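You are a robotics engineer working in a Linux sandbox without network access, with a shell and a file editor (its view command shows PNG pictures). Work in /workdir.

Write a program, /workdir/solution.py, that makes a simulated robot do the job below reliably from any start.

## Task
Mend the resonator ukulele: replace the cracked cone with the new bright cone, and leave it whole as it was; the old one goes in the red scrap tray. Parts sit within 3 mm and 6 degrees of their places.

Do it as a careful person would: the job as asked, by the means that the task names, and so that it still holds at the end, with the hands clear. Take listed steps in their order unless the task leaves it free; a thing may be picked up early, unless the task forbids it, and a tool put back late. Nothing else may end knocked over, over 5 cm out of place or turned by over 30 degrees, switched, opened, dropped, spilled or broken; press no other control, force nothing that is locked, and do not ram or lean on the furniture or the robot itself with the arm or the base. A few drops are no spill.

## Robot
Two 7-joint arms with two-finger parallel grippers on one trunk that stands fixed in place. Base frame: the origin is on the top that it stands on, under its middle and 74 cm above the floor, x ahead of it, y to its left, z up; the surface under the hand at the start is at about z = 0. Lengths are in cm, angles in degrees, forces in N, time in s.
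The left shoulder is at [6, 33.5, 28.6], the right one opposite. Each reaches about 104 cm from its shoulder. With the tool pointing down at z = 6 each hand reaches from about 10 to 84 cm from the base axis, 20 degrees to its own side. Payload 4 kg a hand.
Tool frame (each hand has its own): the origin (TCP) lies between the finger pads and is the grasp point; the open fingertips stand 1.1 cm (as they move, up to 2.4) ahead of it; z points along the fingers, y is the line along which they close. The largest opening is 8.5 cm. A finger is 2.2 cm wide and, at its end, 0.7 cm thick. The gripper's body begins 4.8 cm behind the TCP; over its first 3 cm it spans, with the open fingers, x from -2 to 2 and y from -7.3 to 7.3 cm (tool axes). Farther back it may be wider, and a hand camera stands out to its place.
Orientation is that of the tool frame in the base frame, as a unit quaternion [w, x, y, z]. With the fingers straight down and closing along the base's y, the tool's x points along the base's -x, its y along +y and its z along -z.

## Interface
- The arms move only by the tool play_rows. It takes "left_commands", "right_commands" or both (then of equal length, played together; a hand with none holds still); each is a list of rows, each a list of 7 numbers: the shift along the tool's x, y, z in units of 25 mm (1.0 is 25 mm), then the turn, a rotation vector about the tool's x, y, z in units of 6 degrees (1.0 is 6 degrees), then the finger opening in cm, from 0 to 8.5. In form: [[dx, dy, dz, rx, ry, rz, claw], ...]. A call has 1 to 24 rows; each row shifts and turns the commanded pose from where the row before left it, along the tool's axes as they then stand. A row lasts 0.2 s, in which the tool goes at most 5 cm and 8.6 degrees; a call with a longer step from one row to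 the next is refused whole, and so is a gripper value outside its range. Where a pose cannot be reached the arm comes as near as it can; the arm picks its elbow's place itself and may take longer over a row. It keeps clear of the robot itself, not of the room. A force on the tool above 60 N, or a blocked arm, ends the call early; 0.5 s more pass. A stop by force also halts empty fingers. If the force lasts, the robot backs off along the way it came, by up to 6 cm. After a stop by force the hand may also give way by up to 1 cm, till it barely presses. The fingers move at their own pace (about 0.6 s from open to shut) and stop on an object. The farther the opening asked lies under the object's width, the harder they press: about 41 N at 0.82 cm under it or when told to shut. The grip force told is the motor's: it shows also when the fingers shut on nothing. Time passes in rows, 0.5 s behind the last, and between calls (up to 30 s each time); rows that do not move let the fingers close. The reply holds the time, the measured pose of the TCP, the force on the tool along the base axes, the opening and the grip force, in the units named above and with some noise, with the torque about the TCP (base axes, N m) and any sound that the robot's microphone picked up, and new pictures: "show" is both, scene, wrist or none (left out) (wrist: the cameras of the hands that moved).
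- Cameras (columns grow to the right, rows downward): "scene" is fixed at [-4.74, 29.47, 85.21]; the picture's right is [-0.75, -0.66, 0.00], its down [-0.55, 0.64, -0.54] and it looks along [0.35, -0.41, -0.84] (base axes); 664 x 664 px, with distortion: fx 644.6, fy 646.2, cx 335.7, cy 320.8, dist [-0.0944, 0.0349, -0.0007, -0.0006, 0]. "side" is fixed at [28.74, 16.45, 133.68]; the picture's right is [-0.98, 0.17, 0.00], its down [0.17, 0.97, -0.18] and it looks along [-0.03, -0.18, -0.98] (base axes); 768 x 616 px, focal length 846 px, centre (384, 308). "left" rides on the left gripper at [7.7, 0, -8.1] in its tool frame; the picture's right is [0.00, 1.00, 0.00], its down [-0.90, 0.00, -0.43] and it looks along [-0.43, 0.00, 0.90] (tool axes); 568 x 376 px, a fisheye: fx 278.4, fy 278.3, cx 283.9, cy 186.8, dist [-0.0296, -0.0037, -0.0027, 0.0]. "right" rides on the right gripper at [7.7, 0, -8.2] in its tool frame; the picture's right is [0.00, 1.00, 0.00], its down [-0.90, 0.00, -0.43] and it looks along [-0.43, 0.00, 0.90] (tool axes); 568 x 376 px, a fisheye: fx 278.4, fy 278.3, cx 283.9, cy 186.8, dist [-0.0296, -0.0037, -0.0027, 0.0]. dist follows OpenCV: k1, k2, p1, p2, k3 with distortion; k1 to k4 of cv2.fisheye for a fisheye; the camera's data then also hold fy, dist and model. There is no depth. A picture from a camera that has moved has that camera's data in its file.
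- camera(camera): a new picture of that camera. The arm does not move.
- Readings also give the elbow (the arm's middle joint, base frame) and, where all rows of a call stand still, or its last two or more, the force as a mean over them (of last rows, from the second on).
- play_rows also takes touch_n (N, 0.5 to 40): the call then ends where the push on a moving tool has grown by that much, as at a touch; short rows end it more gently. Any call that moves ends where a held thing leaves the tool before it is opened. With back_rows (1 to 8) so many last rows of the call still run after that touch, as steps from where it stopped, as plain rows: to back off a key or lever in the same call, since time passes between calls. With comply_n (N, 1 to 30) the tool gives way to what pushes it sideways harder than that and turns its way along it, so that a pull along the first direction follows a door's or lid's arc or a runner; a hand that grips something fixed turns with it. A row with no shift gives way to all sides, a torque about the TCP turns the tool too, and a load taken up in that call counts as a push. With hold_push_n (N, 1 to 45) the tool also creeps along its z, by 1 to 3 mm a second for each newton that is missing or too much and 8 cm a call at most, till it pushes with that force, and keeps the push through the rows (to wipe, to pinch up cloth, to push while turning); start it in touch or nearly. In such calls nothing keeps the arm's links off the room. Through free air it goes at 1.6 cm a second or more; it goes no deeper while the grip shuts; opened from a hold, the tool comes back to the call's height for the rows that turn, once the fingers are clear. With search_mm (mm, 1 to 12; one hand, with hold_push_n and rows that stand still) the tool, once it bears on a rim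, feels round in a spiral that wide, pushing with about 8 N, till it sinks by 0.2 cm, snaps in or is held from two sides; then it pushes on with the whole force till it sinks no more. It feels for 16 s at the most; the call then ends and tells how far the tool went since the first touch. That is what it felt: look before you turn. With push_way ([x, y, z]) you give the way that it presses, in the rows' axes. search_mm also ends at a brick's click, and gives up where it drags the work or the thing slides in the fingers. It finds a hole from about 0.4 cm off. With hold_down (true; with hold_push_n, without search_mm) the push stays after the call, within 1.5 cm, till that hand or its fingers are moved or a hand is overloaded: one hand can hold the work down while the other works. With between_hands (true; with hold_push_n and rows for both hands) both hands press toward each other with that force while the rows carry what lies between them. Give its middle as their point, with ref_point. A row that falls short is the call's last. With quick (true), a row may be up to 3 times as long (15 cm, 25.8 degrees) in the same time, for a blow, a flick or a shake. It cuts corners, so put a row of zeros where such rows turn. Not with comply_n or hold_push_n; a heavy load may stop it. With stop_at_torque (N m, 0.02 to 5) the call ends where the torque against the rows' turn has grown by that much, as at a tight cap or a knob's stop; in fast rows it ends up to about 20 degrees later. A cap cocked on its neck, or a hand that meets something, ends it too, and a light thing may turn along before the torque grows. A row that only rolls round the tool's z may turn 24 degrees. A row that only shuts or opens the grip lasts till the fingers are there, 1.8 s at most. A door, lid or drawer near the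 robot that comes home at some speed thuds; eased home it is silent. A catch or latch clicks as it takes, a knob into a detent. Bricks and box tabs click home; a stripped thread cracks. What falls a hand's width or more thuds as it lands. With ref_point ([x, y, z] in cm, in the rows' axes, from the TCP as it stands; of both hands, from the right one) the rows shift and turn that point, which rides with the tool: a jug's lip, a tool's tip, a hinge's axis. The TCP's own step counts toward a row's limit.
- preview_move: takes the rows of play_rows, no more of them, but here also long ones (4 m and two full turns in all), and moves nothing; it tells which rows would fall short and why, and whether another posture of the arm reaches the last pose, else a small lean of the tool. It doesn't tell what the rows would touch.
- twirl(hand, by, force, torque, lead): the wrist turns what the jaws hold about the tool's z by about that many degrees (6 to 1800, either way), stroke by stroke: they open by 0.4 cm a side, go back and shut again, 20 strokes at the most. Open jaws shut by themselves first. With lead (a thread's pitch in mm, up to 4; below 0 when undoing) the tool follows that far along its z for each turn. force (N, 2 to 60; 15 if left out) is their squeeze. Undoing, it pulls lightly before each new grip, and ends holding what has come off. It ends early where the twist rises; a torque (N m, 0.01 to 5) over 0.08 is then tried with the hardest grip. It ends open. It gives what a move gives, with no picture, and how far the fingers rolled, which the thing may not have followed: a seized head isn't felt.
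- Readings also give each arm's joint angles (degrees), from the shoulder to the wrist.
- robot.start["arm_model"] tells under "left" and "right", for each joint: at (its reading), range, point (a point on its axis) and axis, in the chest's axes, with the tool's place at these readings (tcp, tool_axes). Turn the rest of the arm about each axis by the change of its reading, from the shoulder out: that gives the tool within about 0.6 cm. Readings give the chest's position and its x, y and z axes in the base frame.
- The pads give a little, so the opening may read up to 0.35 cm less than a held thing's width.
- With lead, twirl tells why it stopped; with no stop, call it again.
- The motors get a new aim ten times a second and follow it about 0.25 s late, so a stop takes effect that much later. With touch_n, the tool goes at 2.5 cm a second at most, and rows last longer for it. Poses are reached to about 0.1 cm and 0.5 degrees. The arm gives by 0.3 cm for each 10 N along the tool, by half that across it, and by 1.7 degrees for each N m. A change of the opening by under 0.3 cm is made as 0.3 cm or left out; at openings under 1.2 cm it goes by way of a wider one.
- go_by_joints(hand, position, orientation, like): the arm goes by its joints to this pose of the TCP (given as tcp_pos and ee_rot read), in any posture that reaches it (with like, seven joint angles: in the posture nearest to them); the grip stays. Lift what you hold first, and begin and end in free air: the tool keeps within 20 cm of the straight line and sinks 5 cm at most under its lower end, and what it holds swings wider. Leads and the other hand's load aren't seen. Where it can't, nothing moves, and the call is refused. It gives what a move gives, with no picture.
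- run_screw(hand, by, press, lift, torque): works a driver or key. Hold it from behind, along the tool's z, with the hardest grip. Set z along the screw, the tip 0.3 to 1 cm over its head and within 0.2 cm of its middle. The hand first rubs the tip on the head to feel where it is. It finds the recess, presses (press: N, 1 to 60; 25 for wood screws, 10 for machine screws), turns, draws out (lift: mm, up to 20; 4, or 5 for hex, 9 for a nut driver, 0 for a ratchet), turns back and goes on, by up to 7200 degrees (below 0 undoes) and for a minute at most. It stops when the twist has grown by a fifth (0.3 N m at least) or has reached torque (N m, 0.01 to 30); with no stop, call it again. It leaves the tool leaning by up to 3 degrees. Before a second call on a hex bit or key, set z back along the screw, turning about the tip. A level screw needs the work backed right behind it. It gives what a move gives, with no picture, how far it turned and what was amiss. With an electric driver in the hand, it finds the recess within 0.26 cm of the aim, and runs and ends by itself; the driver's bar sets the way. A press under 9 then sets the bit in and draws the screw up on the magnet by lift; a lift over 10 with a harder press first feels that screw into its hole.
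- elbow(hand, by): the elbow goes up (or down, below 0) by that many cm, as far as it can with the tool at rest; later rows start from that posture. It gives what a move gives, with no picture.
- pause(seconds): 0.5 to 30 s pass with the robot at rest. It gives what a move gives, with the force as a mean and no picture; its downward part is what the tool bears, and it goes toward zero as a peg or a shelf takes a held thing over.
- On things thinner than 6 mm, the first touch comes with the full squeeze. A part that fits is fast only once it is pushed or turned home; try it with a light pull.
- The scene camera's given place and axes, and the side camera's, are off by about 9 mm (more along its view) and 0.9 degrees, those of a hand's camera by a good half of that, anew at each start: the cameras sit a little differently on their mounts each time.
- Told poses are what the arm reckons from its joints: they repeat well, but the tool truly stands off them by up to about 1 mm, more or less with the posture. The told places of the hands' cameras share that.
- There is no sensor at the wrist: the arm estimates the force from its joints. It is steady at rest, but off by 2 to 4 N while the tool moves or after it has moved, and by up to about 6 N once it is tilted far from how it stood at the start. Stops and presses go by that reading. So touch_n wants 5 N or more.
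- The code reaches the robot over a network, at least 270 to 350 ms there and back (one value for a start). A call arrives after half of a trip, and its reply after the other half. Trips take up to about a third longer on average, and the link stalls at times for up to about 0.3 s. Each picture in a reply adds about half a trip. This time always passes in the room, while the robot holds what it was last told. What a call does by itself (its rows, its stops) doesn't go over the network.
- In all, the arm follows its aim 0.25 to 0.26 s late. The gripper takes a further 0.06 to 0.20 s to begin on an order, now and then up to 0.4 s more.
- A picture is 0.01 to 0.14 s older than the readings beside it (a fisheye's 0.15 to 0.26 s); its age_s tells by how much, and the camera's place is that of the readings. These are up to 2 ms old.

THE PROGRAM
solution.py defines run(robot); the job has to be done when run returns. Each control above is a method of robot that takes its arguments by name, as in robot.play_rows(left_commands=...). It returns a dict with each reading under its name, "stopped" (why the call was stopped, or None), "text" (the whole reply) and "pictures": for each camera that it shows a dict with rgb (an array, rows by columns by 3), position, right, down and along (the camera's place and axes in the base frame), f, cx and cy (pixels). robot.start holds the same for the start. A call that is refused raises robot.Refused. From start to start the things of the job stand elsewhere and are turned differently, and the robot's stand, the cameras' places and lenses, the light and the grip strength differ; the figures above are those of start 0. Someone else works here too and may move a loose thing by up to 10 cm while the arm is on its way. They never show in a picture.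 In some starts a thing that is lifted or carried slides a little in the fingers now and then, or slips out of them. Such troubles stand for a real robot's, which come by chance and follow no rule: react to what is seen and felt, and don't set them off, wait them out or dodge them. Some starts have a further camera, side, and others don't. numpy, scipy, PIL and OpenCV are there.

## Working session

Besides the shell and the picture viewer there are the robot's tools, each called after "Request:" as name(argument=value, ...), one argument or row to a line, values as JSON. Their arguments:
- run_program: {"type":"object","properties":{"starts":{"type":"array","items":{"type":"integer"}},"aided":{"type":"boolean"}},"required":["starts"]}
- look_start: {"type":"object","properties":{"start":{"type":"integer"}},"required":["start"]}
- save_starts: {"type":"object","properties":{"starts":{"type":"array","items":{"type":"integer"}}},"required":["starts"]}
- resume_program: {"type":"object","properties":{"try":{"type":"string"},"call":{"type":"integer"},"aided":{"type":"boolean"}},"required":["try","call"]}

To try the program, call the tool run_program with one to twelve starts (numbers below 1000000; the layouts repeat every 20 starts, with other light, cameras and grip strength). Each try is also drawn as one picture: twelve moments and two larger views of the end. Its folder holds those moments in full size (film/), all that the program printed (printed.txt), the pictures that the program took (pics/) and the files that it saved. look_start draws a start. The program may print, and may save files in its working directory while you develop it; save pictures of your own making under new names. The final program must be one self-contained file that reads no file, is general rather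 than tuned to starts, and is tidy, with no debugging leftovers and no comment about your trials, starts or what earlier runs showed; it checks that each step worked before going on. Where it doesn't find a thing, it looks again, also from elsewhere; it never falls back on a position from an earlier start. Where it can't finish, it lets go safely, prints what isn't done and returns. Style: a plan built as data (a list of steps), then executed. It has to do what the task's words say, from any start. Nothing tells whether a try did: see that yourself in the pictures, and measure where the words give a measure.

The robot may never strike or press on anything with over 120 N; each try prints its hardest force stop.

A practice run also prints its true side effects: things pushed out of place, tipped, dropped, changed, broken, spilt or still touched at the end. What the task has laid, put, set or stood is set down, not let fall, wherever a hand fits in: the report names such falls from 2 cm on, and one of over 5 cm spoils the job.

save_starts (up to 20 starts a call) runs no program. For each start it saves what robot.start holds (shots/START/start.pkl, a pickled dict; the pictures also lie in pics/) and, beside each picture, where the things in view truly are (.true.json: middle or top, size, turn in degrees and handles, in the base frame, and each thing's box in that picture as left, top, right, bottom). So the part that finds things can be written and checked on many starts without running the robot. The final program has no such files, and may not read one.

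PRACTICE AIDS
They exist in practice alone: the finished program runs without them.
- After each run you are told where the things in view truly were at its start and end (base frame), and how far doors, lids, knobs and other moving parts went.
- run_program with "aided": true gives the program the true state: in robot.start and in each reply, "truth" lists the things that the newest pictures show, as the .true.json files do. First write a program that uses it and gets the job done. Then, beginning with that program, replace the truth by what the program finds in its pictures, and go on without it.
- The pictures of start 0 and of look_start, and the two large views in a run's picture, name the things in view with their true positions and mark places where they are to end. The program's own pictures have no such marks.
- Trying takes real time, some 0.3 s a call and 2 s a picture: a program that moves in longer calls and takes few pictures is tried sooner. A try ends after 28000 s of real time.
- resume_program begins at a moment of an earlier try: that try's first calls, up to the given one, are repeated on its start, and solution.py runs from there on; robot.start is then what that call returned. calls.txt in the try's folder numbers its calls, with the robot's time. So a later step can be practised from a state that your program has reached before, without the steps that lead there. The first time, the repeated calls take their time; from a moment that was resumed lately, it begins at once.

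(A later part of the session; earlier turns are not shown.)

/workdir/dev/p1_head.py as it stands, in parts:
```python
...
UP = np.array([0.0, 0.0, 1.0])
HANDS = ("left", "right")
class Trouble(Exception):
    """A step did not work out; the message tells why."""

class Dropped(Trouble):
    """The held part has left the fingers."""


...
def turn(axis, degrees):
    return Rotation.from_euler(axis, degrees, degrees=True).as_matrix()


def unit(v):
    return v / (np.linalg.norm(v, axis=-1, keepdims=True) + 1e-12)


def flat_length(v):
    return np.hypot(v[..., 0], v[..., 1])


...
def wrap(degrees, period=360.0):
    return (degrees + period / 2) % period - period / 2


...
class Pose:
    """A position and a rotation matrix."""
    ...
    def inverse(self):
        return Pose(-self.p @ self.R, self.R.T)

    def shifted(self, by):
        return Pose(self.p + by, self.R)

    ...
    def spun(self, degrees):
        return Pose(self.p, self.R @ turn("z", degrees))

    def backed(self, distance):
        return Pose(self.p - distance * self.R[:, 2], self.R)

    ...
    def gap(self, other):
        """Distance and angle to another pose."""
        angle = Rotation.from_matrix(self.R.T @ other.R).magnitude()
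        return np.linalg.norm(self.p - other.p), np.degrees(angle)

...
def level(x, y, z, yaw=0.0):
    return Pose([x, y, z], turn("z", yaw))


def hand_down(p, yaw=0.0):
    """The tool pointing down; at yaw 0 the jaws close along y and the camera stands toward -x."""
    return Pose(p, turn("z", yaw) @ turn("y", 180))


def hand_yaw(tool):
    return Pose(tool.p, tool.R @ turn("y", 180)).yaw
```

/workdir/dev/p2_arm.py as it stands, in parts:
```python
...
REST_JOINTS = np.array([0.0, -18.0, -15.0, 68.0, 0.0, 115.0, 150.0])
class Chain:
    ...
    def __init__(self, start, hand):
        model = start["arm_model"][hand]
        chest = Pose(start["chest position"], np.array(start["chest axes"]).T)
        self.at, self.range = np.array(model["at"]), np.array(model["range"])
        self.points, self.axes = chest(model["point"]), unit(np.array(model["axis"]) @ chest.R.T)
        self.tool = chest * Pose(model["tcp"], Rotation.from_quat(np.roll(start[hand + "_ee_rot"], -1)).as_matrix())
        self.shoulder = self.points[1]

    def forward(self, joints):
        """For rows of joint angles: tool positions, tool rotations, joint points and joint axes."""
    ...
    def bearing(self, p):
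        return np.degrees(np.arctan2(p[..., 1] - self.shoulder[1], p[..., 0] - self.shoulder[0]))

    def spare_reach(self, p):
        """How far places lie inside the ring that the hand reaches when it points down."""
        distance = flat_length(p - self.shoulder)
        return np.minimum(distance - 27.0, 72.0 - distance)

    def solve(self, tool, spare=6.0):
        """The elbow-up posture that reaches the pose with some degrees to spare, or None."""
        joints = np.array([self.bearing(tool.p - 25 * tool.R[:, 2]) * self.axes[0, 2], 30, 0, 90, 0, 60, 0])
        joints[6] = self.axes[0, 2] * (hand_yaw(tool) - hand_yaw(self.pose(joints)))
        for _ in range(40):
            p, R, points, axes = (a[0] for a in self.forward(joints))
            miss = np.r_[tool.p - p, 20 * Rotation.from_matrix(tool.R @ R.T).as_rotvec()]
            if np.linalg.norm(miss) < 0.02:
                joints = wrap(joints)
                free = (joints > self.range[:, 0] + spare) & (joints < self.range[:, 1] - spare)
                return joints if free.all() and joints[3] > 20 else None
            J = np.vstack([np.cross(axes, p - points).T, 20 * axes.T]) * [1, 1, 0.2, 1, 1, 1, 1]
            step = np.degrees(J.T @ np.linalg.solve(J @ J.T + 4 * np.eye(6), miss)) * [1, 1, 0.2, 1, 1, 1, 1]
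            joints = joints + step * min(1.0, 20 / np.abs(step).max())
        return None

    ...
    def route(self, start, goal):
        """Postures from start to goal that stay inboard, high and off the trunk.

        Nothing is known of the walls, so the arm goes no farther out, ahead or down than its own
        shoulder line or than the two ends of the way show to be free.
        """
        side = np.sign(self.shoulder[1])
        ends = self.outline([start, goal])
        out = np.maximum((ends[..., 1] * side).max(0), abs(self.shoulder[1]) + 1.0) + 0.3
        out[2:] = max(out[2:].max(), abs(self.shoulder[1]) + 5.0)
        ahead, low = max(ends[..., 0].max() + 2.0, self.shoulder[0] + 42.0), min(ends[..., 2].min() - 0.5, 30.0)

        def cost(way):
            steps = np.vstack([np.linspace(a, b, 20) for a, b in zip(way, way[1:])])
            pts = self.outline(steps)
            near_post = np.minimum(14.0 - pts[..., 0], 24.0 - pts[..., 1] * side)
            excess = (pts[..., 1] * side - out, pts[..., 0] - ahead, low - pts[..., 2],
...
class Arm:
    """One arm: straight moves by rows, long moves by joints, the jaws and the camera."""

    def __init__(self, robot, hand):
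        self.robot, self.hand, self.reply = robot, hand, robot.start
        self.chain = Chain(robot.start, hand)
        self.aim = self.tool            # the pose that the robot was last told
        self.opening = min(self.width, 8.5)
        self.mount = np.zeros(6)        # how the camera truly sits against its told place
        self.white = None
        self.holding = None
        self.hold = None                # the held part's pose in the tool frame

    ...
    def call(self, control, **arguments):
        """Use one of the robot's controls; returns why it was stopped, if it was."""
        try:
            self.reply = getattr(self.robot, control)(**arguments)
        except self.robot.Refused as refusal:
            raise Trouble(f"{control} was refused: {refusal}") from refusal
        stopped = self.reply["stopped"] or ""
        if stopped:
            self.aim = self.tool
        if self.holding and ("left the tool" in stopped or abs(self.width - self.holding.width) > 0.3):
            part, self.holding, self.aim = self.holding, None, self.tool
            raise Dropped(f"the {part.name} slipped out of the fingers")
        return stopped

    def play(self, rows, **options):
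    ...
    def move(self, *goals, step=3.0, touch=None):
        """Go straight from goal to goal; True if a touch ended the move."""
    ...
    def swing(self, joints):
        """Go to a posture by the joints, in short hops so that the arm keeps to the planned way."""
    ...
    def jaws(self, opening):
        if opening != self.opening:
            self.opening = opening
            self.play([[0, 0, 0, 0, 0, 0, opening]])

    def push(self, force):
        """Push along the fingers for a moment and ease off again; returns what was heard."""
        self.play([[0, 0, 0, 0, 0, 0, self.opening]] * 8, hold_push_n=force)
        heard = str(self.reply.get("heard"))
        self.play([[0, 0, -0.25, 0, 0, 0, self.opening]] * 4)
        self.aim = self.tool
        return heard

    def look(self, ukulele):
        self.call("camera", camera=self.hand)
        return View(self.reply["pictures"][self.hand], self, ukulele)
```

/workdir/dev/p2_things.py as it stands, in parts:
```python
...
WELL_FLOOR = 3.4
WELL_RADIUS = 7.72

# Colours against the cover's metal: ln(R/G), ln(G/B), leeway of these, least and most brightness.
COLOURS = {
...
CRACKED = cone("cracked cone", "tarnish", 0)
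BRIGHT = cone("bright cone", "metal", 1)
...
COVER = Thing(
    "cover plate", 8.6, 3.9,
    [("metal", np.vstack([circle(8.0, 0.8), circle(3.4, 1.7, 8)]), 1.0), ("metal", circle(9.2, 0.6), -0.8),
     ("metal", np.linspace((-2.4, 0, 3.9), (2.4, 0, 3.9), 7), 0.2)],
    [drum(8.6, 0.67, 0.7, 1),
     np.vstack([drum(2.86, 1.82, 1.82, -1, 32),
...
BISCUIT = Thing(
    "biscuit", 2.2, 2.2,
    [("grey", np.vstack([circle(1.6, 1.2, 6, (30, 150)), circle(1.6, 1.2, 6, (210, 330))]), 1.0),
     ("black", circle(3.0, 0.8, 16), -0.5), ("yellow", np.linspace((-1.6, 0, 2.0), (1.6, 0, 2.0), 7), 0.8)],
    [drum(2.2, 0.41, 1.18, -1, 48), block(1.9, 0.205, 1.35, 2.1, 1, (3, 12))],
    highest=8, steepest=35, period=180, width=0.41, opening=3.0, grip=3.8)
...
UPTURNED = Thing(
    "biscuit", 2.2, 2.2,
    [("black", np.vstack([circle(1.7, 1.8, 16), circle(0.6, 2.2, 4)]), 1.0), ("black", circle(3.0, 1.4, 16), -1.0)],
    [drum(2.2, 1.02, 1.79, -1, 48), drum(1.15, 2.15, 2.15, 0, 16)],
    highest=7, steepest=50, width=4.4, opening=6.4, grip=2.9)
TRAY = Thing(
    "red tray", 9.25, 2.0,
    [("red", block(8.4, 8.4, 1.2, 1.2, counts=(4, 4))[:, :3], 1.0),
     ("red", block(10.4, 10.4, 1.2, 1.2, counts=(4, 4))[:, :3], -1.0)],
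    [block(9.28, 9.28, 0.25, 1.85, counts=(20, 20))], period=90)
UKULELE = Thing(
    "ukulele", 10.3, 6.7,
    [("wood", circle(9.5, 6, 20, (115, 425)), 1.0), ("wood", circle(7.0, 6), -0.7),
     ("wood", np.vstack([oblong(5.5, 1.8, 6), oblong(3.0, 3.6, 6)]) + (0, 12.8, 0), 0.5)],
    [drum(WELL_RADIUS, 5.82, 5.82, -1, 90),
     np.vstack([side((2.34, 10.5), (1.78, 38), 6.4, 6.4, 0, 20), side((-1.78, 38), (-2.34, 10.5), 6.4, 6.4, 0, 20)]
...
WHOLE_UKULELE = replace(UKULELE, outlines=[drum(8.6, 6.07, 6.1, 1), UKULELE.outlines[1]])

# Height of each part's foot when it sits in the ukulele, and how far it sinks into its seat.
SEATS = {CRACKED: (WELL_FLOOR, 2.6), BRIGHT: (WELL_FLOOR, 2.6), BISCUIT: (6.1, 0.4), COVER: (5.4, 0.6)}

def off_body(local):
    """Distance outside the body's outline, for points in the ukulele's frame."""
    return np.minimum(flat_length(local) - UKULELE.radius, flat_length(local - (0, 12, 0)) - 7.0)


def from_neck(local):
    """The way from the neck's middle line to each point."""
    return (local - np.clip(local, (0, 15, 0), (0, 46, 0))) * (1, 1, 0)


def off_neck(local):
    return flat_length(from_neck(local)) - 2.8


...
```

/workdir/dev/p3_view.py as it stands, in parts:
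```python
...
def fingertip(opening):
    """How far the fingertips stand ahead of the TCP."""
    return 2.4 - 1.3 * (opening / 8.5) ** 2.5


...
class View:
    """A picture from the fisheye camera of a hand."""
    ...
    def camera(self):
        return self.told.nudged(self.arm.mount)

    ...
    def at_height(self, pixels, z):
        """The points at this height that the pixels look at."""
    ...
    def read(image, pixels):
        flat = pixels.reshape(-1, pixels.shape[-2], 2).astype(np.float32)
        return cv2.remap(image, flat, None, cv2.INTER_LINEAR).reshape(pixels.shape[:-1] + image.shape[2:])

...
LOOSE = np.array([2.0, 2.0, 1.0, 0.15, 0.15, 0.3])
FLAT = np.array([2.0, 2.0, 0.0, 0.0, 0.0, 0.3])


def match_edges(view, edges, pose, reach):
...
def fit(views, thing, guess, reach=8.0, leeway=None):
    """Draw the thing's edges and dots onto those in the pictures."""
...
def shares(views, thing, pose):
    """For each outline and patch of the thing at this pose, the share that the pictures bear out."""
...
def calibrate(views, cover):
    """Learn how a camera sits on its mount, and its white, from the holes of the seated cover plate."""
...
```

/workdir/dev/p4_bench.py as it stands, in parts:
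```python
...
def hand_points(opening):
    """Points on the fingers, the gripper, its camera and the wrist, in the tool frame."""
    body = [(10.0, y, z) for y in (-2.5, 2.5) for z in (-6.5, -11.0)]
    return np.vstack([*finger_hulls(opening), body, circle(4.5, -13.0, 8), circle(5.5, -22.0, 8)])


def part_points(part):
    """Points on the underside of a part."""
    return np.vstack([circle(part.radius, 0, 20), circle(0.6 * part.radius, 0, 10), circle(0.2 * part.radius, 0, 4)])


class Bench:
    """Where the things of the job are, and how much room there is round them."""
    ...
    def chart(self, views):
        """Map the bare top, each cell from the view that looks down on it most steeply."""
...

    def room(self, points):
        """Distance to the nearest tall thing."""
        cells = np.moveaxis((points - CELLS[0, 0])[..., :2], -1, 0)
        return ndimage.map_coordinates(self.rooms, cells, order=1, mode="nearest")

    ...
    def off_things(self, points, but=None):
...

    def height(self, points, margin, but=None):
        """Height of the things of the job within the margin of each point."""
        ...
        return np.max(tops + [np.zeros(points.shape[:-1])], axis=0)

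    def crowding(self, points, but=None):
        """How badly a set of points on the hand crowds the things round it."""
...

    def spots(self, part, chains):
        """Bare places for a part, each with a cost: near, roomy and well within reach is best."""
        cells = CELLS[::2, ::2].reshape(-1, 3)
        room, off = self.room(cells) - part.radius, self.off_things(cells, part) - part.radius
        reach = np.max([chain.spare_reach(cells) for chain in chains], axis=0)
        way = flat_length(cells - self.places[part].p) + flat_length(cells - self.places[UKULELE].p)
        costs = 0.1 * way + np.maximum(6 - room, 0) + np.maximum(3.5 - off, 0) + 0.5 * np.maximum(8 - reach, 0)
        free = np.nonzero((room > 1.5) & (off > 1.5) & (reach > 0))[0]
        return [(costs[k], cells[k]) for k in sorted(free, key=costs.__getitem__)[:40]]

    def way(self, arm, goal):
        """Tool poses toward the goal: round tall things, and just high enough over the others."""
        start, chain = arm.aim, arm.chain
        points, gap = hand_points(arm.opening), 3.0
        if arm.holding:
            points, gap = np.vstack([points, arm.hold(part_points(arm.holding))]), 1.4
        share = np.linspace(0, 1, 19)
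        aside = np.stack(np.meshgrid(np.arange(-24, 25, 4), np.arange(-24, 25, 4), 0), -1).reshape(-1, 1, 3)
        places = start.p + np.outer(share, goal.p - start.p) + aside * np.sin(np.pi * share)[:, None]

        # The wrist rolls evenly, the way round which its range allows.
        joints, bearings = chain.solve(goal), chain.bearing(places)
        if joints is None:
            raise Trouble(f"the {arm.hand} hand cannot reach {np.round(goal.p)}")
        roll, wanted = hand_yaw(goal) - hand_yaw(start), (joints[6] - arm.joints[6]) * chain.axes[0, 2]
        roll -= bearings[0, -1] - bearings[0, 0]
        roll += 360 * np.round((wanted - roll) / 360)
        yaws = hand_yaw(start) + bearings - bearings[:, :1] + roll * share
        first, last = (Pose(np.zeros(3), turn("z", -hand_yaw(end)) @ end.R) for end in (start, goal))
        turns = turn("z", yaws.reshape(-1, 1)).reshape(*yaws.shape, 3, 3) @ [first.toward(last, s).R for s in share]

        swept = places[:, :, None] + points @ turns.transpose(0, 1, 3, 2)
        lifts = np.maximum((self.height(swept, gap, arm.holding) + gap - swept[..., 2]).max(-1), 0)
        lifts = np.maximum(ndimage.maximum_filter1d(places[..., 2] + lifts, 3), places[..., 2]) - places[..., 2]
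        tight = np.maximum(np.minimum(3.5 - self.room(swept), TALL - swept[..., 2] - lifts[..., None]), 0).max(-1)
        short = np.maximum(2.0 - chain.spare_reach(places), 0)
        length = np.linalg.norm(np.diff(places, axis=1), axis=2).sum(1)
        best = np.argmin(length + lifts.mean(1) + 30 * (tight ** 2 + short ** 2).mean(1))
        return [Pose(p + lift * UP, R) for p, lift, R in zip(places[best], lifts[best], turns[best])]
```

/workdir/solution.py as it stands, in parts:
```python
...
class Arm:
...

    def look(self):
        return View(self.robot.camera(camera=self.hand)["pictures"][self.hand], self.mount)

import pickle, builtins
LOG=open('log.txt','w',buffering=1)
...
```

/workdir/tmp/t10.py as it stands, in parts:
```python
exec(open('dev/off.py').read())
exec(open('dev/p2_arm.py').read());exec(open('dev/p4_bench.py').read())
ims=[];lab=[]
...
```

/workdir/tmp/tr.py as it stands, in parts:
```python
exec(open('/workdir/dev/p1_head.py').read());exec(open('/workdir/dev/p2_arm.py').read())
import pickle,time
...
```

View /workdir/tmp/a.png

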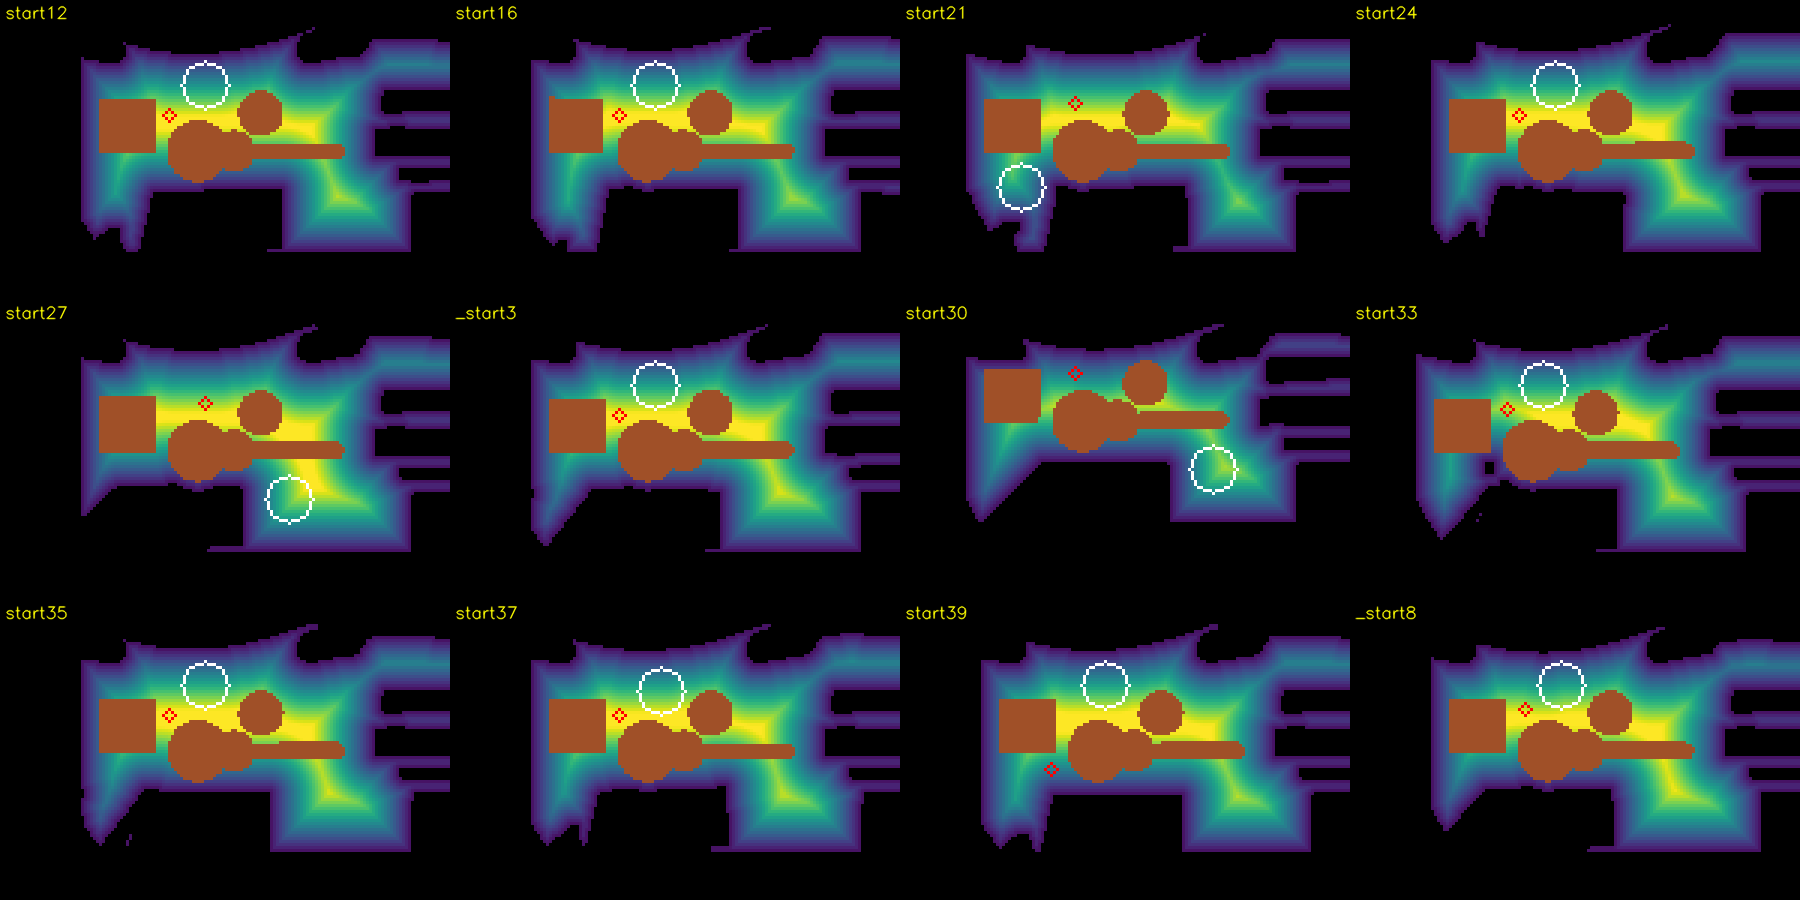

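```bash
cd /workdir && python3 - <<'E'
s=open('dev/p1_head.py').read()
s=s.replace('''class Dropped(Trouble):
    """The held part has left the fingers."""
''','''class Unseated(Trouble):
    """A part that an earlier step put in is not in its seat."""

    def __init__(self, part):
        super().__init__(f"the {part.name} does not sit in its place")
        self.part = part
''')
s=s.replace('''def hand_yaw(tool):
    return Pose(tool.p, tool.R @ turn("y", 180)).yaw
''','''def hand_yaw(R):
    return np.degrees(np.arctan2(-R[..., 0, 1], R[..., 1, 1]))
''')
open('dev/p1_head.py','w').write(s)
s=open('dev/p2_arm.py').read()
s=s.replace("(hand_yaw(tool) - hand_yaw(self.pose(joints)))","(hand_yaw(tool.R) - hand_yaw(self.pose(joints).R))")
s=s.replace('''        if self.holding and ("left the tool" in stopped or abs(self.width - self.holding.width) > 0.3):
            part, self.holding, self.aim = self.holding, None, self.tool
            raise Dropped(f"the {part.name} slipped out of the fingers")
''','''        if self.holding and ("left the tool" in stopped or abs(self.width - self.holding.width) > 0.3):
            part, self.holding, self.aim = self.holding, None, self.tool
            self.bench.fell(part, self.tool * self.hold)
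            raise Trouble(f"the {part.name} slipped out of the fingers")
''')
s=s.replace('''    def __init__(self, robot, hand):
        self.robot, self.hand, self.reply = robot, hand, robot.start
''','''    def __init__(self, robot, hand, bench):
        self.robot, self.hand, self.bench, self.reply = robot, hand, bench, robot.start
''')
s=s.replace('''    def look(self, ukulele):
        self.call("camera", camera=self.hand)
        return View(self.reply["pictures"][self.hand], self, ukulele)
''','''    def look(self):
        self.call("camera", camera=self.hand)
        return View(self.reply["pictures"][self.hand], self, self.bench.places.get(UKULELE))
''')
s=s.replace("        self.shoulder = self.points[1]\n","        self.shoulder = self.points[1]\n        self.side = np.sign(self.shoulder[1])\n")
s=s.replace("        side = np.sign(self.shoulder[1])\n        ends","        ends").replace("[..., 1] * side","[..., 1] * self.side")
open('dev/p2_arm.py','w').write(s)
s=open('dev/p4_bench.py').read()
s=s.replace("hand_yaw(goal) - hand_yaw(start)","hand_yaw(goal.R) - hand_yaw(start.R)").replace("hand_yaw(start) +","hand_yaw(start.R) +").replace("hand_yaw(end)","hand_yaw(end.R)")
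s=s.replace("np.maximum(3.5 - off, 0)","0.7 * np.maximum(6 - off, 0)")
s=s.replace('''    def room(self, points):''','''    def fell(self, part, pose):
        """Until it is seen again, a dropped part is taken to lie level under where it was lost."""
        self.places[part] = level(*pose.p[:2], self.height(pose.p[None], 0.0, part)[0], pose.yaw)

    def room(self, points):''')
open('dev/p4_bench.py','w').write(s)
s=open('dev/p3_view.py').read()
s=s.replace('''FLAT = np.array([2.0, 2.0, 0.0, 0.0, 0.0, 0.3])
''','''FLAT = np.array([2.0, 2.0, 0.0, 0.0, 0.0, 0.3])
PINCHED = np.array([1.0, 0.0, 1.0, 0.0, 0.15, 0.0])
''')
open('dev/p3_view.py','w').write(s)
E
cat > dev/p5_job.py <<'E'


# -------------------------------------------------------------------------------------- job

# High places from which the hands overlook the top; each arm comes and goes by its first one.
LOOKOUTS = {"left": [hand_down([34, 18, 33]), hand_down([46, 36, 33], 35), hand_down([24, -5, 33])],
            "right": [hand_down([27, -5, 33]), hand_down([42, -14, 33]), hand_down([30, 12, 33])]}
# Views of the seated cover plate for the left camera, as x, y, z and yaw; the right one's are mirrored.
CALIBRATION = [(0, 0, 14.6, 0), (-2, -7, 9.6, 0), (-5, 4, 11.6, 45), (0, -1, 9.1, 90)]
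HOVER = 8.0
TOUCH = 6.0

Transfer = namedtuple("Transfer", "cost arm hold goal")


def holds(part):
    """The ways to hold a part, each as a cost and the part's pose in the tool frame."""
    for yaw in range(0, 360, part.period or 15):
        for lean in (0, -15, 15, -30, 30):
            tips = hand_down([0, 0, part.grip - 2.4 + 1.1 * abs(np.sin(np.radians(lean)))], yaw)
            yield abs(lean) / 6, Pose(tips.p, tips.R @ turn("y", lean)).backed(2.4).inverse()


class Job:
    """The steps of the repair. Only one arm at a time is out over the top."""

    def __init__(self, robot):
        self.bench = Bench()
        self.places = self.bench.places
        self.arms = [Arm(robot, hand, self.bench) for hand in HANDS]
        self.arm = None

    # ------------------------------------------------------------------------ getting about

    def go(self, arm, tool):
        if arm is not self.arm:
            self.withdraw()
            arm.swing(arm.chain.solve(LOOKOUTS[arm.hand][0]))
            self.arm = arm
        if np.dot(arm.aim.gap(tool), (1.0, 0.1)) > 0.05:
            arm.move(*self.bench.way(arm, tool), tool)

    def withdraw(self):
        if self.arm:
            self.go(self.arm, LOOKOUTS[self.arm.hand][0])
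            self.arm.swing(REST_JOINTS)
            self.arm = None

    def strains(self, arm, tools, part=None):
        """How awkward each tool pose is: crowded, leaning, far round on the wrist or barely in reach."""
        p, R = np.array([tool.p for tool in tools]), np.array([tool.R for tool in tools])
        points = p[:, None] + hand_points(part.opening if part else arm.opening) @ R.transpose(0, 2, 1)
        roll = arm.chain.side * (hand_yaw(R) - arm.chain.bearing(p)) % 360
        lean = np.degrees(np.arccos(np.clip(-R[:, 2, 2], -1, 1)))
        return (self.bench.crowding(points, part) + lean / 10 + np.abs(roll - 50) / 90 + 0.2 * np.maximum(20 - roll, 0)
                + np.maximum(3 - arm.chain.spare_reach(p), 0) + 3.0 * (arm is not self.arm))

    def over(self, point, arms):
        """The arm and the pose from which it best looks down on a point."""
        tools = [hand_down(point + (dx, dy, 14.0), yaw) for yaw in range(0, 360, 15)
                 for dx, dy in ((0, 0), (-5, 0), (5, 0), (0, -5), (0, 5))]
        options = [(cost + flat_length(tool.p - point) / 3, arm, tool)
                   for arm in arms for cost, tool in zip(self.strains(arm, tools), tools)]
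        for _, arm, tool in sorted(options, key=lambda option: option[0])[:60]:
            if arm.chain.solve(tool) is not None:
                return arm, tool
        raise Trouble(f"no hand gets over {np.round(point)}")

    # ------------------------------------------------------------------------------ looking

    def look_twice(self, arm, tool):
        """Views from beside the pose and from the pose itself, which together tell heights well."""
        sides = [tool.shifted(by * tool.R[:, 1]) for by in (-5.0, 5.0)]
        sides = [sides[k] for k in np.argsort(self.strains(arm, sides)) if arm.chain.solve(sides[k]) is not None]
        views = []
        for pose in sides[:1] + [tool]:
            self.go(arm, pose)
            views.append(arm.look())
        return views

    def spot(self, thing, views, within=15.0):
        """Note the thing's place if the views show it."""
        pose = find(views, thing, self.places[thing], within)
        if pose is not None:
            self.places[thing] = pose
        return pose is not None

    def search(self, thing):
        """Look for a thing that is not where it was, from above that place and from the lookouts."""
        last = self.places[thing]
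        posts = [self.over(last.p + 8 * UP, self.arms)]
        posts += [(arm, tool) for arm in sorted(self.arms, key=lambda arm: arm is not self.arm) for tool in LOOKOUTS[arm.hand]]
        for (arm, tool), within in zip(posts, [25.0] + 6 * [50.0]):
            self.go(arm, tool)
            arm.jaws(8.5)
            if self.spot(thing, [arm.look()], within):
                if self.spot(thing, self.look_twice(*self.over(self.places[thing].p, self.arms))):
                    return
                self.places[thing] = last
        raise Trouble(f"the {thing.name} is nowhere to be seen")

    def inspect(self, thing, arm):
        """Measure a thing from above; returns the views."""
        for _ in range(2):
            views = self.look_twice(*self.over(self.places[thing].p.clip((-99, -99, 3 * (thing is UKULELE))), [arm]))
            if self.spot(thing, views):
                return views
            self.search(thing)
        raise Trouble(f"the {thing.name} is not seen clearly")

    def check_grip(self):
        """See how the held part sits in the fingers now."""
        arm, part = self.arm, self.arm.holding
        views = [arm.look()]
        pose = fit(views, part, arm.tool * arm.hold, 12.0, PINCHED if part.period else LOOSE)
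        if shares(views, part, pose)[0] > 0.5:
            arm.hold = arm.tool.inverse() * pose

    # ----------------------------------------------------------------------------- handling

    def choose(self, part, goals):
        """The arm, the hold and the goal that make the easiest transfer; goals come with their costs."""
        options, pose, ways = [], self.places[part], list(holds(part))
        for arm in self.arms:
            costs = self.strains(arm, [pose * hold.inverse() for _, hold in ways], part) + [cost for cost, _ in ways]
            for k in np.argsort(costs)[:8]:
                hold, grasp = ways[k][1], pose * ways[k][1].inverse()
                if all(arm.chain.solve(tool) is not None for tool in (grasp, grasp.backed(HOVER))):
                    ends = self.strains(arm, [goal * hold.inverse() for _, goal in goals], part)
                    options += [Transfer(costs[k] + end + cost, arm, hold, goal) for end, (cost, goal) in zip(ends, goals)]
        for option in sorted(options, key=lambda option: option.cost)[:150]:
            release = option.goal * option.hold.inverse()
            if all(option.arm.chain.solve(tool) is not None for tool in (release, release.backed(HOVER))):
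                return option
        raise Trouble(f"no hand can take the {part.name} where it has to go")

    def take(self, part, goals):
        """Close in on the part, looking again on the way, and lift it; returns the goal chosen for it."""
        for _ in range(5):
            _, arm, hold, goal = self.choose(part, goals())
            planned = self.places[part]
            self.go(arm, (planned * hold.inverse()).backed(HOVER))
            arm.jaws(part.opening)
            views = self.look_twice(arm, arm.aim)
            if not self.spot(part, views):
                self.search(part)
                continue
            seen = self.places[part]
            if np.dot(planned.gap(seen), (1.0, 0.1)) > 2.0:
                continue
            blocked = arm.move((seen * hold.inverse()).backed(2.5), step=1.5, touch=12.0)
            view = arm.look()
            if not blocked and self.spot(part, [view]) and flat_length(self.places[part].p - seen.p) < 0.4:
                self.places[part] = fit(views + [view], part, seen, 3.0)
                grasp = self.places[part] * hold.inverse()
                arm.move(grasp.backed(2.0))
                arm.move(grasp, step=0.5, touch=8.0)
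                arm.jaws(0.0)
                if abs(arm.width - part.width) < 0.25:
                    arm.holding, arm.hold = part, arm.tool.inverse() * self.places[part] if arm.tool.gap(grasp)[0] > 0.3 else hold
                    self.lift()
                    return goal
            arm.jaws(part.opening)
            arm.move(arm.aim.backed(HOVER), step=1.5)
        raise Trouble(f"the {part.name} could not be gripped")

    def lift(self):
        """Ease the gripped part free; one that lies under the neck is drawn out sideways first."""
        arm, part, ukulele = self.arm, self.arm.holding, self.places[UKULELE]
        local = ukulele.inverse() * self.places[part]
        under = local(part_points(part))
        if ((off_neck(under) < 0.5) & (off_body(under) > 0) & (under[:, 2] < 2.0)).any():
            away = unit(from_neck(local.p)) * (part.radius + 2.0 - off_neck(local.p))
            arm.move(arm.aim.shifted(0.3 * UP), arm.aim.shifted(0.3 * UP + ukulele.R @ away), step=0.8)
        arm.move(arm.aim.shifted(1.2 * UP), step=0.4)
        self.check_grip()

    def put(self, goal, sink=0.0):
        """Carry the held part over the goal, lower it till it rests there, and let go."""
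        arm, part = self.arm, self.arm.holding
        arm.move(*self.bench.way(arm, goal * arm.hold.inverse()), step=2.0)
        for _ in range(4):
            for _ in range(3):
                self.check_grip()
                above = goal.shifted((sink + 0.8) * UP) * arm.hold.inverse()
                if np.dot(arm.aim.gap(above), (1.0, 0.1)) < 0.4:
                    break
                arm.move(above.at_height(max(above.p[2], arm.aim.p[2])))
                if arm.move(above, step=0.5, touch=8.0):
                    arm.move(arm.aim.shifted(UP))
            arm.move(above)
            touched = arm.move(goal.shifted(-0.8 * UP) * arm.hold.inverse(), step=0.2, touch=TOUCH)
            if touched and (arm.tool * arm.hold).p[2] - goal.p[2] < (0.6 * min(sink, 1.0) or 0.8):
                return self.release()
            arm.move(above.at_height(max(above.p[2], arm.aim.p[2] + 0.8)), step=0.5)
        raise Trouble(f"the {part.name} does not go down into its place")

    def release(self):
        arm, part = self.arm, self.arm.holding
        arm.holding, self.places[part] = None, arm.tool * arm.hold
        arm.move(arm.aim.shifted(0.1 * UP))
        arm.jaws(part.opening)
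        arm.move(arm.aim.backed(HOVER), step=1.5)

    def free_hand(self):
        """After a setback: set down what is still held, close by if there is room, and back off."""
        arm = self.arm
        if arm and arm.holding:
            part, goals = arm.holding, self.parking(arm.holding)
            tools = [goal * arm.hold.inverse() for _, goal in goals]
            order = np.argsort(self.strains(arm, tools, part) + [cost for cost, _ in goals])
            try:
                self.put(next(goals[k][1] for k in order if arm.chain.solve(tools[k]) is not None))
            except (Trouble, StopIteration):
                if arm.holding:
                    arm.move(arm.aim.at_height(2.0), step=0.3, touch=TOUCH)
                    self.release()
        if arm and arm.aim.p[2] < 16.0:
            arm.move(arm.aim.at_height(16.0), step=1.5)

    # -------------------------------------------------------------------------------- goals

    def spins(self, part, pose):
        """The pose at every yaw, costing more the farther the part has to be turned."""
        return [(abs(spin) / 90, level(*pose, self.places[part].yaw + spin)) for spin in range(-180, 180, 15)]

    def parking(self, part):
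        spots = self.bench.spots(part, [arm.chain for arm in self.arms])
        return [(cost + more, goal) for cost, place in spots for more, goal in self.spins(part, place)[::2]]

    def seat_of(self, part):
        ukulele = self.places[UKULELE]
        middle = self.places[BRIGHT].p if part is BISCUIT else ukulele.p
        return level(*middle[:2], SEATS[part].height, ukulele.yaw)

    def seats(self, part):
        seat = self.seat_of(part)
        return [(0.0, seat), (20.0, seat.spun(180))] if part.period else self.spins(part, seat.p)

    def seated(self, part, views):
        if not self.spot(part, views):
            return False
        off = self.seat_of(part).inverse() * self.places[part]
        turned = abs(wrap(off.yaw, part.period)) if part.period else 0.0
        return flat_length(off.p) < 0.3 and abs(off.p[2]) < 0.25 and max(off.tilt, turned) < 4.0

    # -------------------------------------------------------------------------------- steps

    def clear_view(self):
        for arm in self.arms:
            inboard = arm.aim.p.clip((-99, -30, -99), (99, 30, 99))
            arm.move(Pose(inboard, arm.aim.R))
        self.arms[0].swing(REST_JOINTS)

    def adjust_cameras(self):
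        for arm in self.arms[::-1]:
            for tool in LOOKOUTS[arm.hand]:
                self.go(arm, tool)
                cover = find([arm.look()], COVER, self.places.get(COVER, tool.at_height(0.0) * hand_down([0, 0, 0])), 60.0)
                if cover is not None:
                    break
            else:
                raise Trouble("the cover plate is nowhere to be seen")
            cover, views = level(*cover.p[:2], SEATS[COVER].height, cover.yaw), []
            for x, y, z, yaw in CALIBRATION:
                self.go(arm, hand_down(cover.p + (x, y * arm.chain.side, z), yaw * arm.chain.side))
                views.append(arm.look())
            self.places[COVER] = calibrate(views, cover)

    def survey(self):
        arm, cover, views = self.arms[0], self.places[COVER], []
        for tool in LOOKOUTS[arm.hand]:
            self.go(arm, tool)
            views.append(arm.look())
        found = [find(views, WHOLE_UKULELE, cover.at_height(0.0).spun(angle)) for angle in (0, 180)]
        found = [pose for pose in found if pose is not None]
        if not found:
            raise Trouble("the ukulele's neck is not seen")
        ukulele = self.places[UKULELE] = max(found, key=lambda pose: shares(views, WHOLE_UKULELE, pose).mean())
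        for part in (COVER, BISCUIT, CRACKED):
            self.places[part] = ukulele.at_height(SEATS[part].height)
        for view in views:
            view.ukulele = ukulele
        for thing in (TRAY, BRIGHT):
            self.places[thing] = ukulele
            if not any(self.spot(thing, views[:k + 1], 60.0) for k in range(len(views))[::-1]):
                self.search(thing)
        self.bench.chart(views)

    def set_aside(self, part):
        self.put(self.take(part, lambda: self.parking(part)))
        if not self.spot(part, [self.arm.look()]) or self.bench.off_things(self.places[part].p, part) < part.radius:
            raise Trouble(f"the {part.name} does not lie where it was put")

    def scrap(self, part):
        def goals():
            return self.spins(part, self.places[TRAY].p + TRAY_FLOOR * UP)

        self.inspect(TRAY, self.choose(part, goals()).arm)
        self.put(self.take(part, goals))
        views = self.inspect(TRAY, self.arm)
        off = self.spot(part, views) and self.places[TRAY].inverse() * self.places[part]
        if not off or np.abs(off.p - TRAY_FLOOR * UP).max() > 1.3 or off.tilt > 5:
            raise Trouble(f"the {part.name} does not lie flat in the tray")

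    def seat(self, part):
        if flat_length(self.places[part].p - self.places[UKULELE].p) < UKULELE.radius + part.radius:
            self.set_aside(part)
        base = SEATS[part].base
        views = self.inspect(UKULELE, self.choose(part, self.seats(part)).arm)
        if base and not self.seated(base, views):
            raise Unseated(base)
        self.put(self.take(part, lambda: self.seats(part)), SEATS[part].sink)
        if not self.seated(part, self.look_twice(self.arm, self.arm.aim)):
            raise Trouble(f"the {part.name} does not sit in its place")

    def press_home(self, part):
        """Push on the middle of the strap with shut fingers until the plate snaps in."""
        arm, pose = self.arm, self.places[part]
        tools = [pose * hand_down([0, 0, part.height + fingertip(0.0)], yaw) for yaw in (0, 180)]
        tool = tools[np.argmin(self.strains(arm, tools, part))]
        self.go(arm, tool.backed(4.0))
        arm.jaws(0.0)
        arm.move(tool.backed(0.8), step=1.0)
        snapped = False
        for force in (22.0, 30.0):
            if not snapped:
                arm.move(tool.backed(-0.5), step=0.2, touch=TOUCH)
                snapped = "snap" in arm.push(force)
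        arm.move(tool.backed(HOVER), step=1.5)
        arm.jaws(part.opening)
        if not self.seated(part, self.look_twice(arm, arm.aim)) or not snapped:
            raise Unseated(part)


# ------------------------------------------------------------------------------------- plan

Step = namedtuple("Step", "words action things")

PLAN = [
    Step("clear the view", Job.clear_view, ()),
    Step("adjust the hand cameras on the cover plate", Job.adjust_cameras, ()),
    Step("find the things and the free room", Job.survey, ()),
    Step("lift off the cover plate", Job.set_aside, (COVER,)),
    Step("lift off the biscuit", Job.set_aside, (BISCUIT,)),
    Step("lay the cracked cone in the red tray", Job.scrap, (CRACKED,)),
    Step("set the bright cone in the well", Job.seat, (BRIGHT,)),
    Step("set the biscuit on the cone", Job.seat, (BISCUIT,)),
    Step("put the cover plate back", Job.seat, (COVER,)),
    Step("press the cover plate home", Job.press_home, (COVER,)),
    Step("take the hands away", Job.withdraw, ()),
]
MOST_SETBACKS = 15


def run(robot):
    job, todo, setbacks = Job(robot), list(PLAN), 0
    while todo and setbacks < MOST_SETBACKS:
        step = todo[0]
        try:
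            if step.action is not Job.withdraw and setbacks:
                job.free_hand()
            step.action(job, *step.things)
            print("done:", todo.pop(0).words)
        except Trouble as trouble:
            setbacks += 1
            print(f"setback ({step.words}): {trouble}")
            if isinstance(trouble, Unseated):
                todo.insert(0, next(s for s in PLAN if s.action is Job.seat and s.things == (trouble.part,)))
    if todo:
        try:
            job.free_hand()
            job.withdraw()
        except Trouble as trouble:
            print("the hands could not be cleared:", trouble)
        print("not done:", "; ".join(step.words for step in todo))
E
python3 - <<'E'
s=open('/workdir/dev/p2_things.py').read()
a=s.index("# Height of each part's foot");b=s.index("def off_body")
s=s[:a]+'''# The height of a part's foot when it sits in the ukulele, how far it sinks into that seat, and
# the part that has to be in before it.
Seat = namedtuple("Seat", "height sink base")
SEATS = {CRACKED: Seat(WELL_FLOOR, 2.6, None), BRIGHT: Seat(WELL_FLOOR, 2.6, None),
         BISCUIT: Seat(6.1, 0.4, BRIGHT), COVER: Seat(5.4, 0.6, BISCUIT)}


'''+s[b:]
s=s.replace("WELL_RADIUS = 7.72\n","WELL_RADIUS = 7.72\nTRAY_FLOOR = 0.4\n")
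open('/workdir/dev/p2_things.py','w').write(s)
E
cat > dev/hook.py <<'E'


# ======================= development logging (not part of the final program) =======================
import pickle as _pickle, time as _time, traceback as _tb
np.set_printoptions(precision=2, suppress=True, linewidth=200)
_LOG = open('log.txt', 'w', buffering=1); _DATA = []; _T = {}; _S = dict(n=0, t=0)
def _log(*a): print(f"[{_S['n']:3d} {_S['t']:6.1f}]", *a, file=_LOG)
_NAME = {'cover plate': 'cover plate', 'biscuit': 'bridge biscuit', 'cracked cone': 'cracked cone', 'bright cone': 'bright cone', 'red tray': 'red scrap tray', 'ukulele': 'resonator ukulele'}
def _err(thing, pose):
    t = _T.get(_NAME[thing.name])
    if t is None or pose is None: return ''
    c = pose([0, 19, 3.5] if thing.name == 'ukulele' else [0, 0, thing.height / 2])
    return f"err {c - t['centre']} true tilt {t['tilt']} yaw {wrap(t['yaw'] + 90):.0f}"
def _p(pose): return None if pose is None else f"{pose.p} tilt {pose.tilt:.1f} yaw {pose.yaw:.1f}"
_call = Arm.call
def _call2(self, control, **kw):
    _S['n'] += 1
    try: return _call(self, control, **kw)
    finally:
        r = self.reply; _S['t'] = r['t']
        for t in r.get('truth', []):
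            if 'centre' in t: _T[t['name']] = t
        extra = [l[:110] for l in r['text'].split('\n') if not l.startswith(('left', 'right', 'chest', 't:', 'taken')) and 'changed by as much' not in l]
        if extra: _log('   text', control, extra, self.tool.p)
Arm.call = _call2
_look = Arm.look
def _look2(self):
    v = _look(self); v.k = len(_DATA)
    _DATA.append(dict(n=_S['n'], hand=self.hand, pic=self.reply['pictures'][self.hand], tool=(self.tool.p, self.tool.R), width=self.width, mount=self.mount, white=self.white,
                      truth=dict(_T), places={t.name: (p.p, p.R) for t, p in self.bench.places.items()}, holding=self.holding and self.holding.name))
    return v
Arm.look = _look2
_find = find
def find(views, thing, guess, within=0.0):
    t0 = _time.time(); pose = _find(views, thing, guess, within)
    _log('  find', thing.name + ('*' if thing is UPTURNED else ''), [v.k for v in views], _p(pose), '' if pose is None else shares(views, thing, pose), _err(thing, pose), f'{_time.time() - t0:.1f}s')
    return pose
def _wrap(name, after=None):
    f = getattr(Job, name)
    def g(self, *a, **kw):
        if after is None: _log(name.upper(), *[x.name for x in a if isinstance(x, Thing)])
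        t0 = _time.time()
        try: out = f(self, *a, **kw)
        except Trouble as e: _log('  !!', name, e); raise
        if after: after(self, a, out, _time.time() - t0)
        return out
    setattr(Job, name, g)
    for k, s in enumerate(PLAN):
        if s.action is f: PLAN[k] = s._replace(action=g)
for _n in 'adjust_cameras survey set_aside scrap seat press_home take put search free_hand'.split(): _wrap(_n)
_wrap('choose', lambda j, a, o, dt: _log('  choose', o.arm.hand, f'cost {o.cost:.1f} yaw {hand_yaw((j.places[a[0]] * o.hold.inverse()).R):.0f} lean {180 - o.hold.tilt:.0f} ->', _p(o.goal), f'{dt:.1f}s'))
_wrap('check_grip', lambda j, a, o, dt: _log('  grip', len(_DATA) - 1, j.arm.hold.p, f'tilt {180 - j.arm.hold.tilt:.1f} w {j.arm.width}', _err(j.arm.holding, j.arm.tool * j.arm.hold)))
_wrap('seated', lambda j, a, o, dt: _log('  seated', a[0].name, o, _p(j.seat_of(a[0]).inverse() * j.places[a[0]])))
_release = Job.release
def _release2(self):
    _log('  release', _p(self.arm.tool * self.arm.hold), _err(self.arm.holding, self.arm.tool * self.arm.hold)); _release(self)
Job.release = _release2
_run = run
def run(robot):
    global print
    real = print
    def quiet(*a, **kw):
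        if 'file' in kw: return real(*a, **kw)
        _log('PRINT', *a)
        if a[0] != 'done:': real(*a)
    print = quiet
    try: _run(robot)
    except Exception: real(_tb.format_exc()); _log(_tb.format_exc())
    _pickle.dump(_DATA, open('data.pkl', 'wb'))
E
cat > build.sh <<'E'
#!/bin/bash
cd /workdir/dev
cat p1_head.py p2_things.py p3_view.py p2_arm.py p4_bench.py p5_job.py $@ > ../solution.py
python3 -m py_compile ../solution.py && wc -l ../solution.py
E
chmod +x build.sh; ./build.sh hook.py
```

```text
1360 ../solution.py
```

Request:
run_program(
  starts=[1],
  aided=true,
)

```text
start 1: the program ran to its end; ended at 30 s after 10 calls; force stops 0; side effects: none; picture: runs/009_start1/film.png
truly, at the start (base frame, cm): bright cone middle [27.3, 11.5, 1.6], turned -90.0 degrees; bridge biscuit middle [39.8, -9.5, 7.2], turned -90.0 degrees; cover plate middle [39.8, -9.5, 7.4], turned -90.0 degrees; cracked cone middle [39.8, -9.5, 5.0], turned -90.0 degrees; red scrap tray top [31.3, -33.0, 0.4], turned 90.0 degrees; resonator ukulele middle [39.8, 9.5, 3.5], turned -90.0 degrees; red scrap tray middle [31.3, -33.0, 1.0], turned -90.0 degrees; ukulele leaflet middle [61.7, 3.9, 13.3], turned -89.0 degrees
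truly, at the end (base frame, cm): bright cone middle [27.3, 11.5, 1.6], turned -90.0 degrees; bridge biscuit middle [39.8, -9.5, 7.2], turned -90.0 degrees; cover plate middle [39.8, -9.5, 7.4], turned -90.0 degrees; cracked cone middle [39.8, -9.5, 5.0], turned -90.0 degrees; red scrap tray top [31.3, -33.0, 0.4], turned 90.0 degrees; resonator ukulele middle [39.8, 9.5, 3.5], turned -90.0 degrees; ukulele leaflet middle [61.7, 3.9, 13.3], turned -89.0 degrees; red scrap tray middle [31.3, -33.0, 1.0], turned -90.0 degrees
Traceback (most recent call last):
  File "solution.py", line 1358, in run
    try: _run(robot)
         ~~~~^^^^^^^
  File "solution.py", line 1278, in run
    step.action(job, *step.things)
    ~~~~~~~~~~~^^^^^^^^^^^^^^^^^^^
  File "solution.py", line 1334, in g
    try: out = f(self, *a, **kw)
               ~^^^^^^^^^^^^^^^^
  File "solution.py", line 1174, in adjust_cameras
    cover = find([arm.look()], COVER, self.places.get(COVER, tool.at_height(0.0) * hand_down([0, 0, 0])), 60.0)
                  ~~~~~~~~^^
  File "solution.py", line 1319, in _look2
    v = _look(self); v.k = len(_DATA)
  File "solution.py", line 804, in look
    self.call("camera", camera=self.hand)
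    ~~~~~~~~~^^^^^^^^^^^^^^^^^^^^^^^^^^^^
  File "solution.py", line 1311, in _call2
    r = self.reply; _S['t'] = r['t']
                              ~^^^^^
KeyError: 't'
```

```bash
cd /workdir && python3 - <<'E'
s=open('dev/p2_arm.py').read()
s=s.replace('''        self.call("camera", camera=self.hand)
        return View(self.reply["pictures"][self.hand], self, self.bench.places.get(UKULELE))
''','''        return View(self.robot.camera(camera=self.hand)["pictures"][self.hand], self, self.bench.places.get(UKULELE))
''')
open('dev/p2_arm.py','w').write(s)
s=open('dev/hook.py').read()
s=s.replace('''    v = _look(self); v.k = len(_DATA)
''','''    r = self.robot.camera(camera=self.hand); _S['n'] += 1
    for t in r.get('truth', []):
        if 'centre' in t: _T[t['name']] = t
    v = View(r['pictures'][self.hand], self, self.bench.places.get(UKULELE)); v.k = len(_DATA)
''').replace("pic=self.reply['pictures'][self.hand]","pic=r['pictures'][self.hand]")
open('dev/hook.py','w').write(s)
E
./build.sh hook.py; wc -l dev/p*.py
```

```text
1362 ../solution.py
  121 dev/p1_head.py
  201 dev/p2_arm.py
  149 dev/p2_things.py
  333 dev/p3_view.py
  110 dev/p4_bench.py
  376 dev/p5_job.py
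 1290 total
```

Request:
run_program(
  starts=[1],
  aided=true,
)

```text
start 1: the program ran to its end; ended at 632 s after 284 calls; force stops 0; side effects: none; picture: runs/010_start1/film.png
truly, at the start (base frame, cm): bright cone middle [27.3, 11.5, 1.6], turned -90.0 degrees; bridge biscuit middle [39.8, -9.5, 7.2], turned -90.0 degrees; cover plate middle [39.8, -9.5, 7.4], turned -90.0 degrees; cracked cone middle [39.8, -9.5, 5.0], turned -90.0 degrees; red scrap tray top [31.3, -33.0, 0.4], turned 90.0 degrees; resonator ukulele middle [39.8, 9.5, 3.5], turned -90.0 degrees; red scrap tray middle [31.3, -33.0, 1.0], turned -90.0 degrees; ukulele leaflet middle [61.7, 3.9, 13.3], turned -89.0 degrees
truly, at the end (base frame, cm): bright cone middle [39.8, -9.4, 5.0], turned -90.0 degrees; bridge biscuit middle [39.7, -9.4, 7.2], turned -91.0 degrees; cover plate middle [39.7, -9.5, 7.4], turned -90.0 degrees; cracked cone middle [31.3, -33.2, 2.0], turned -90.0 degrees; red scrap tray top [31.3, -33.0, 0.4], turned 90.0 degrees
setback (set the biscuit on the cone): the biscuit does not sit in its place
```

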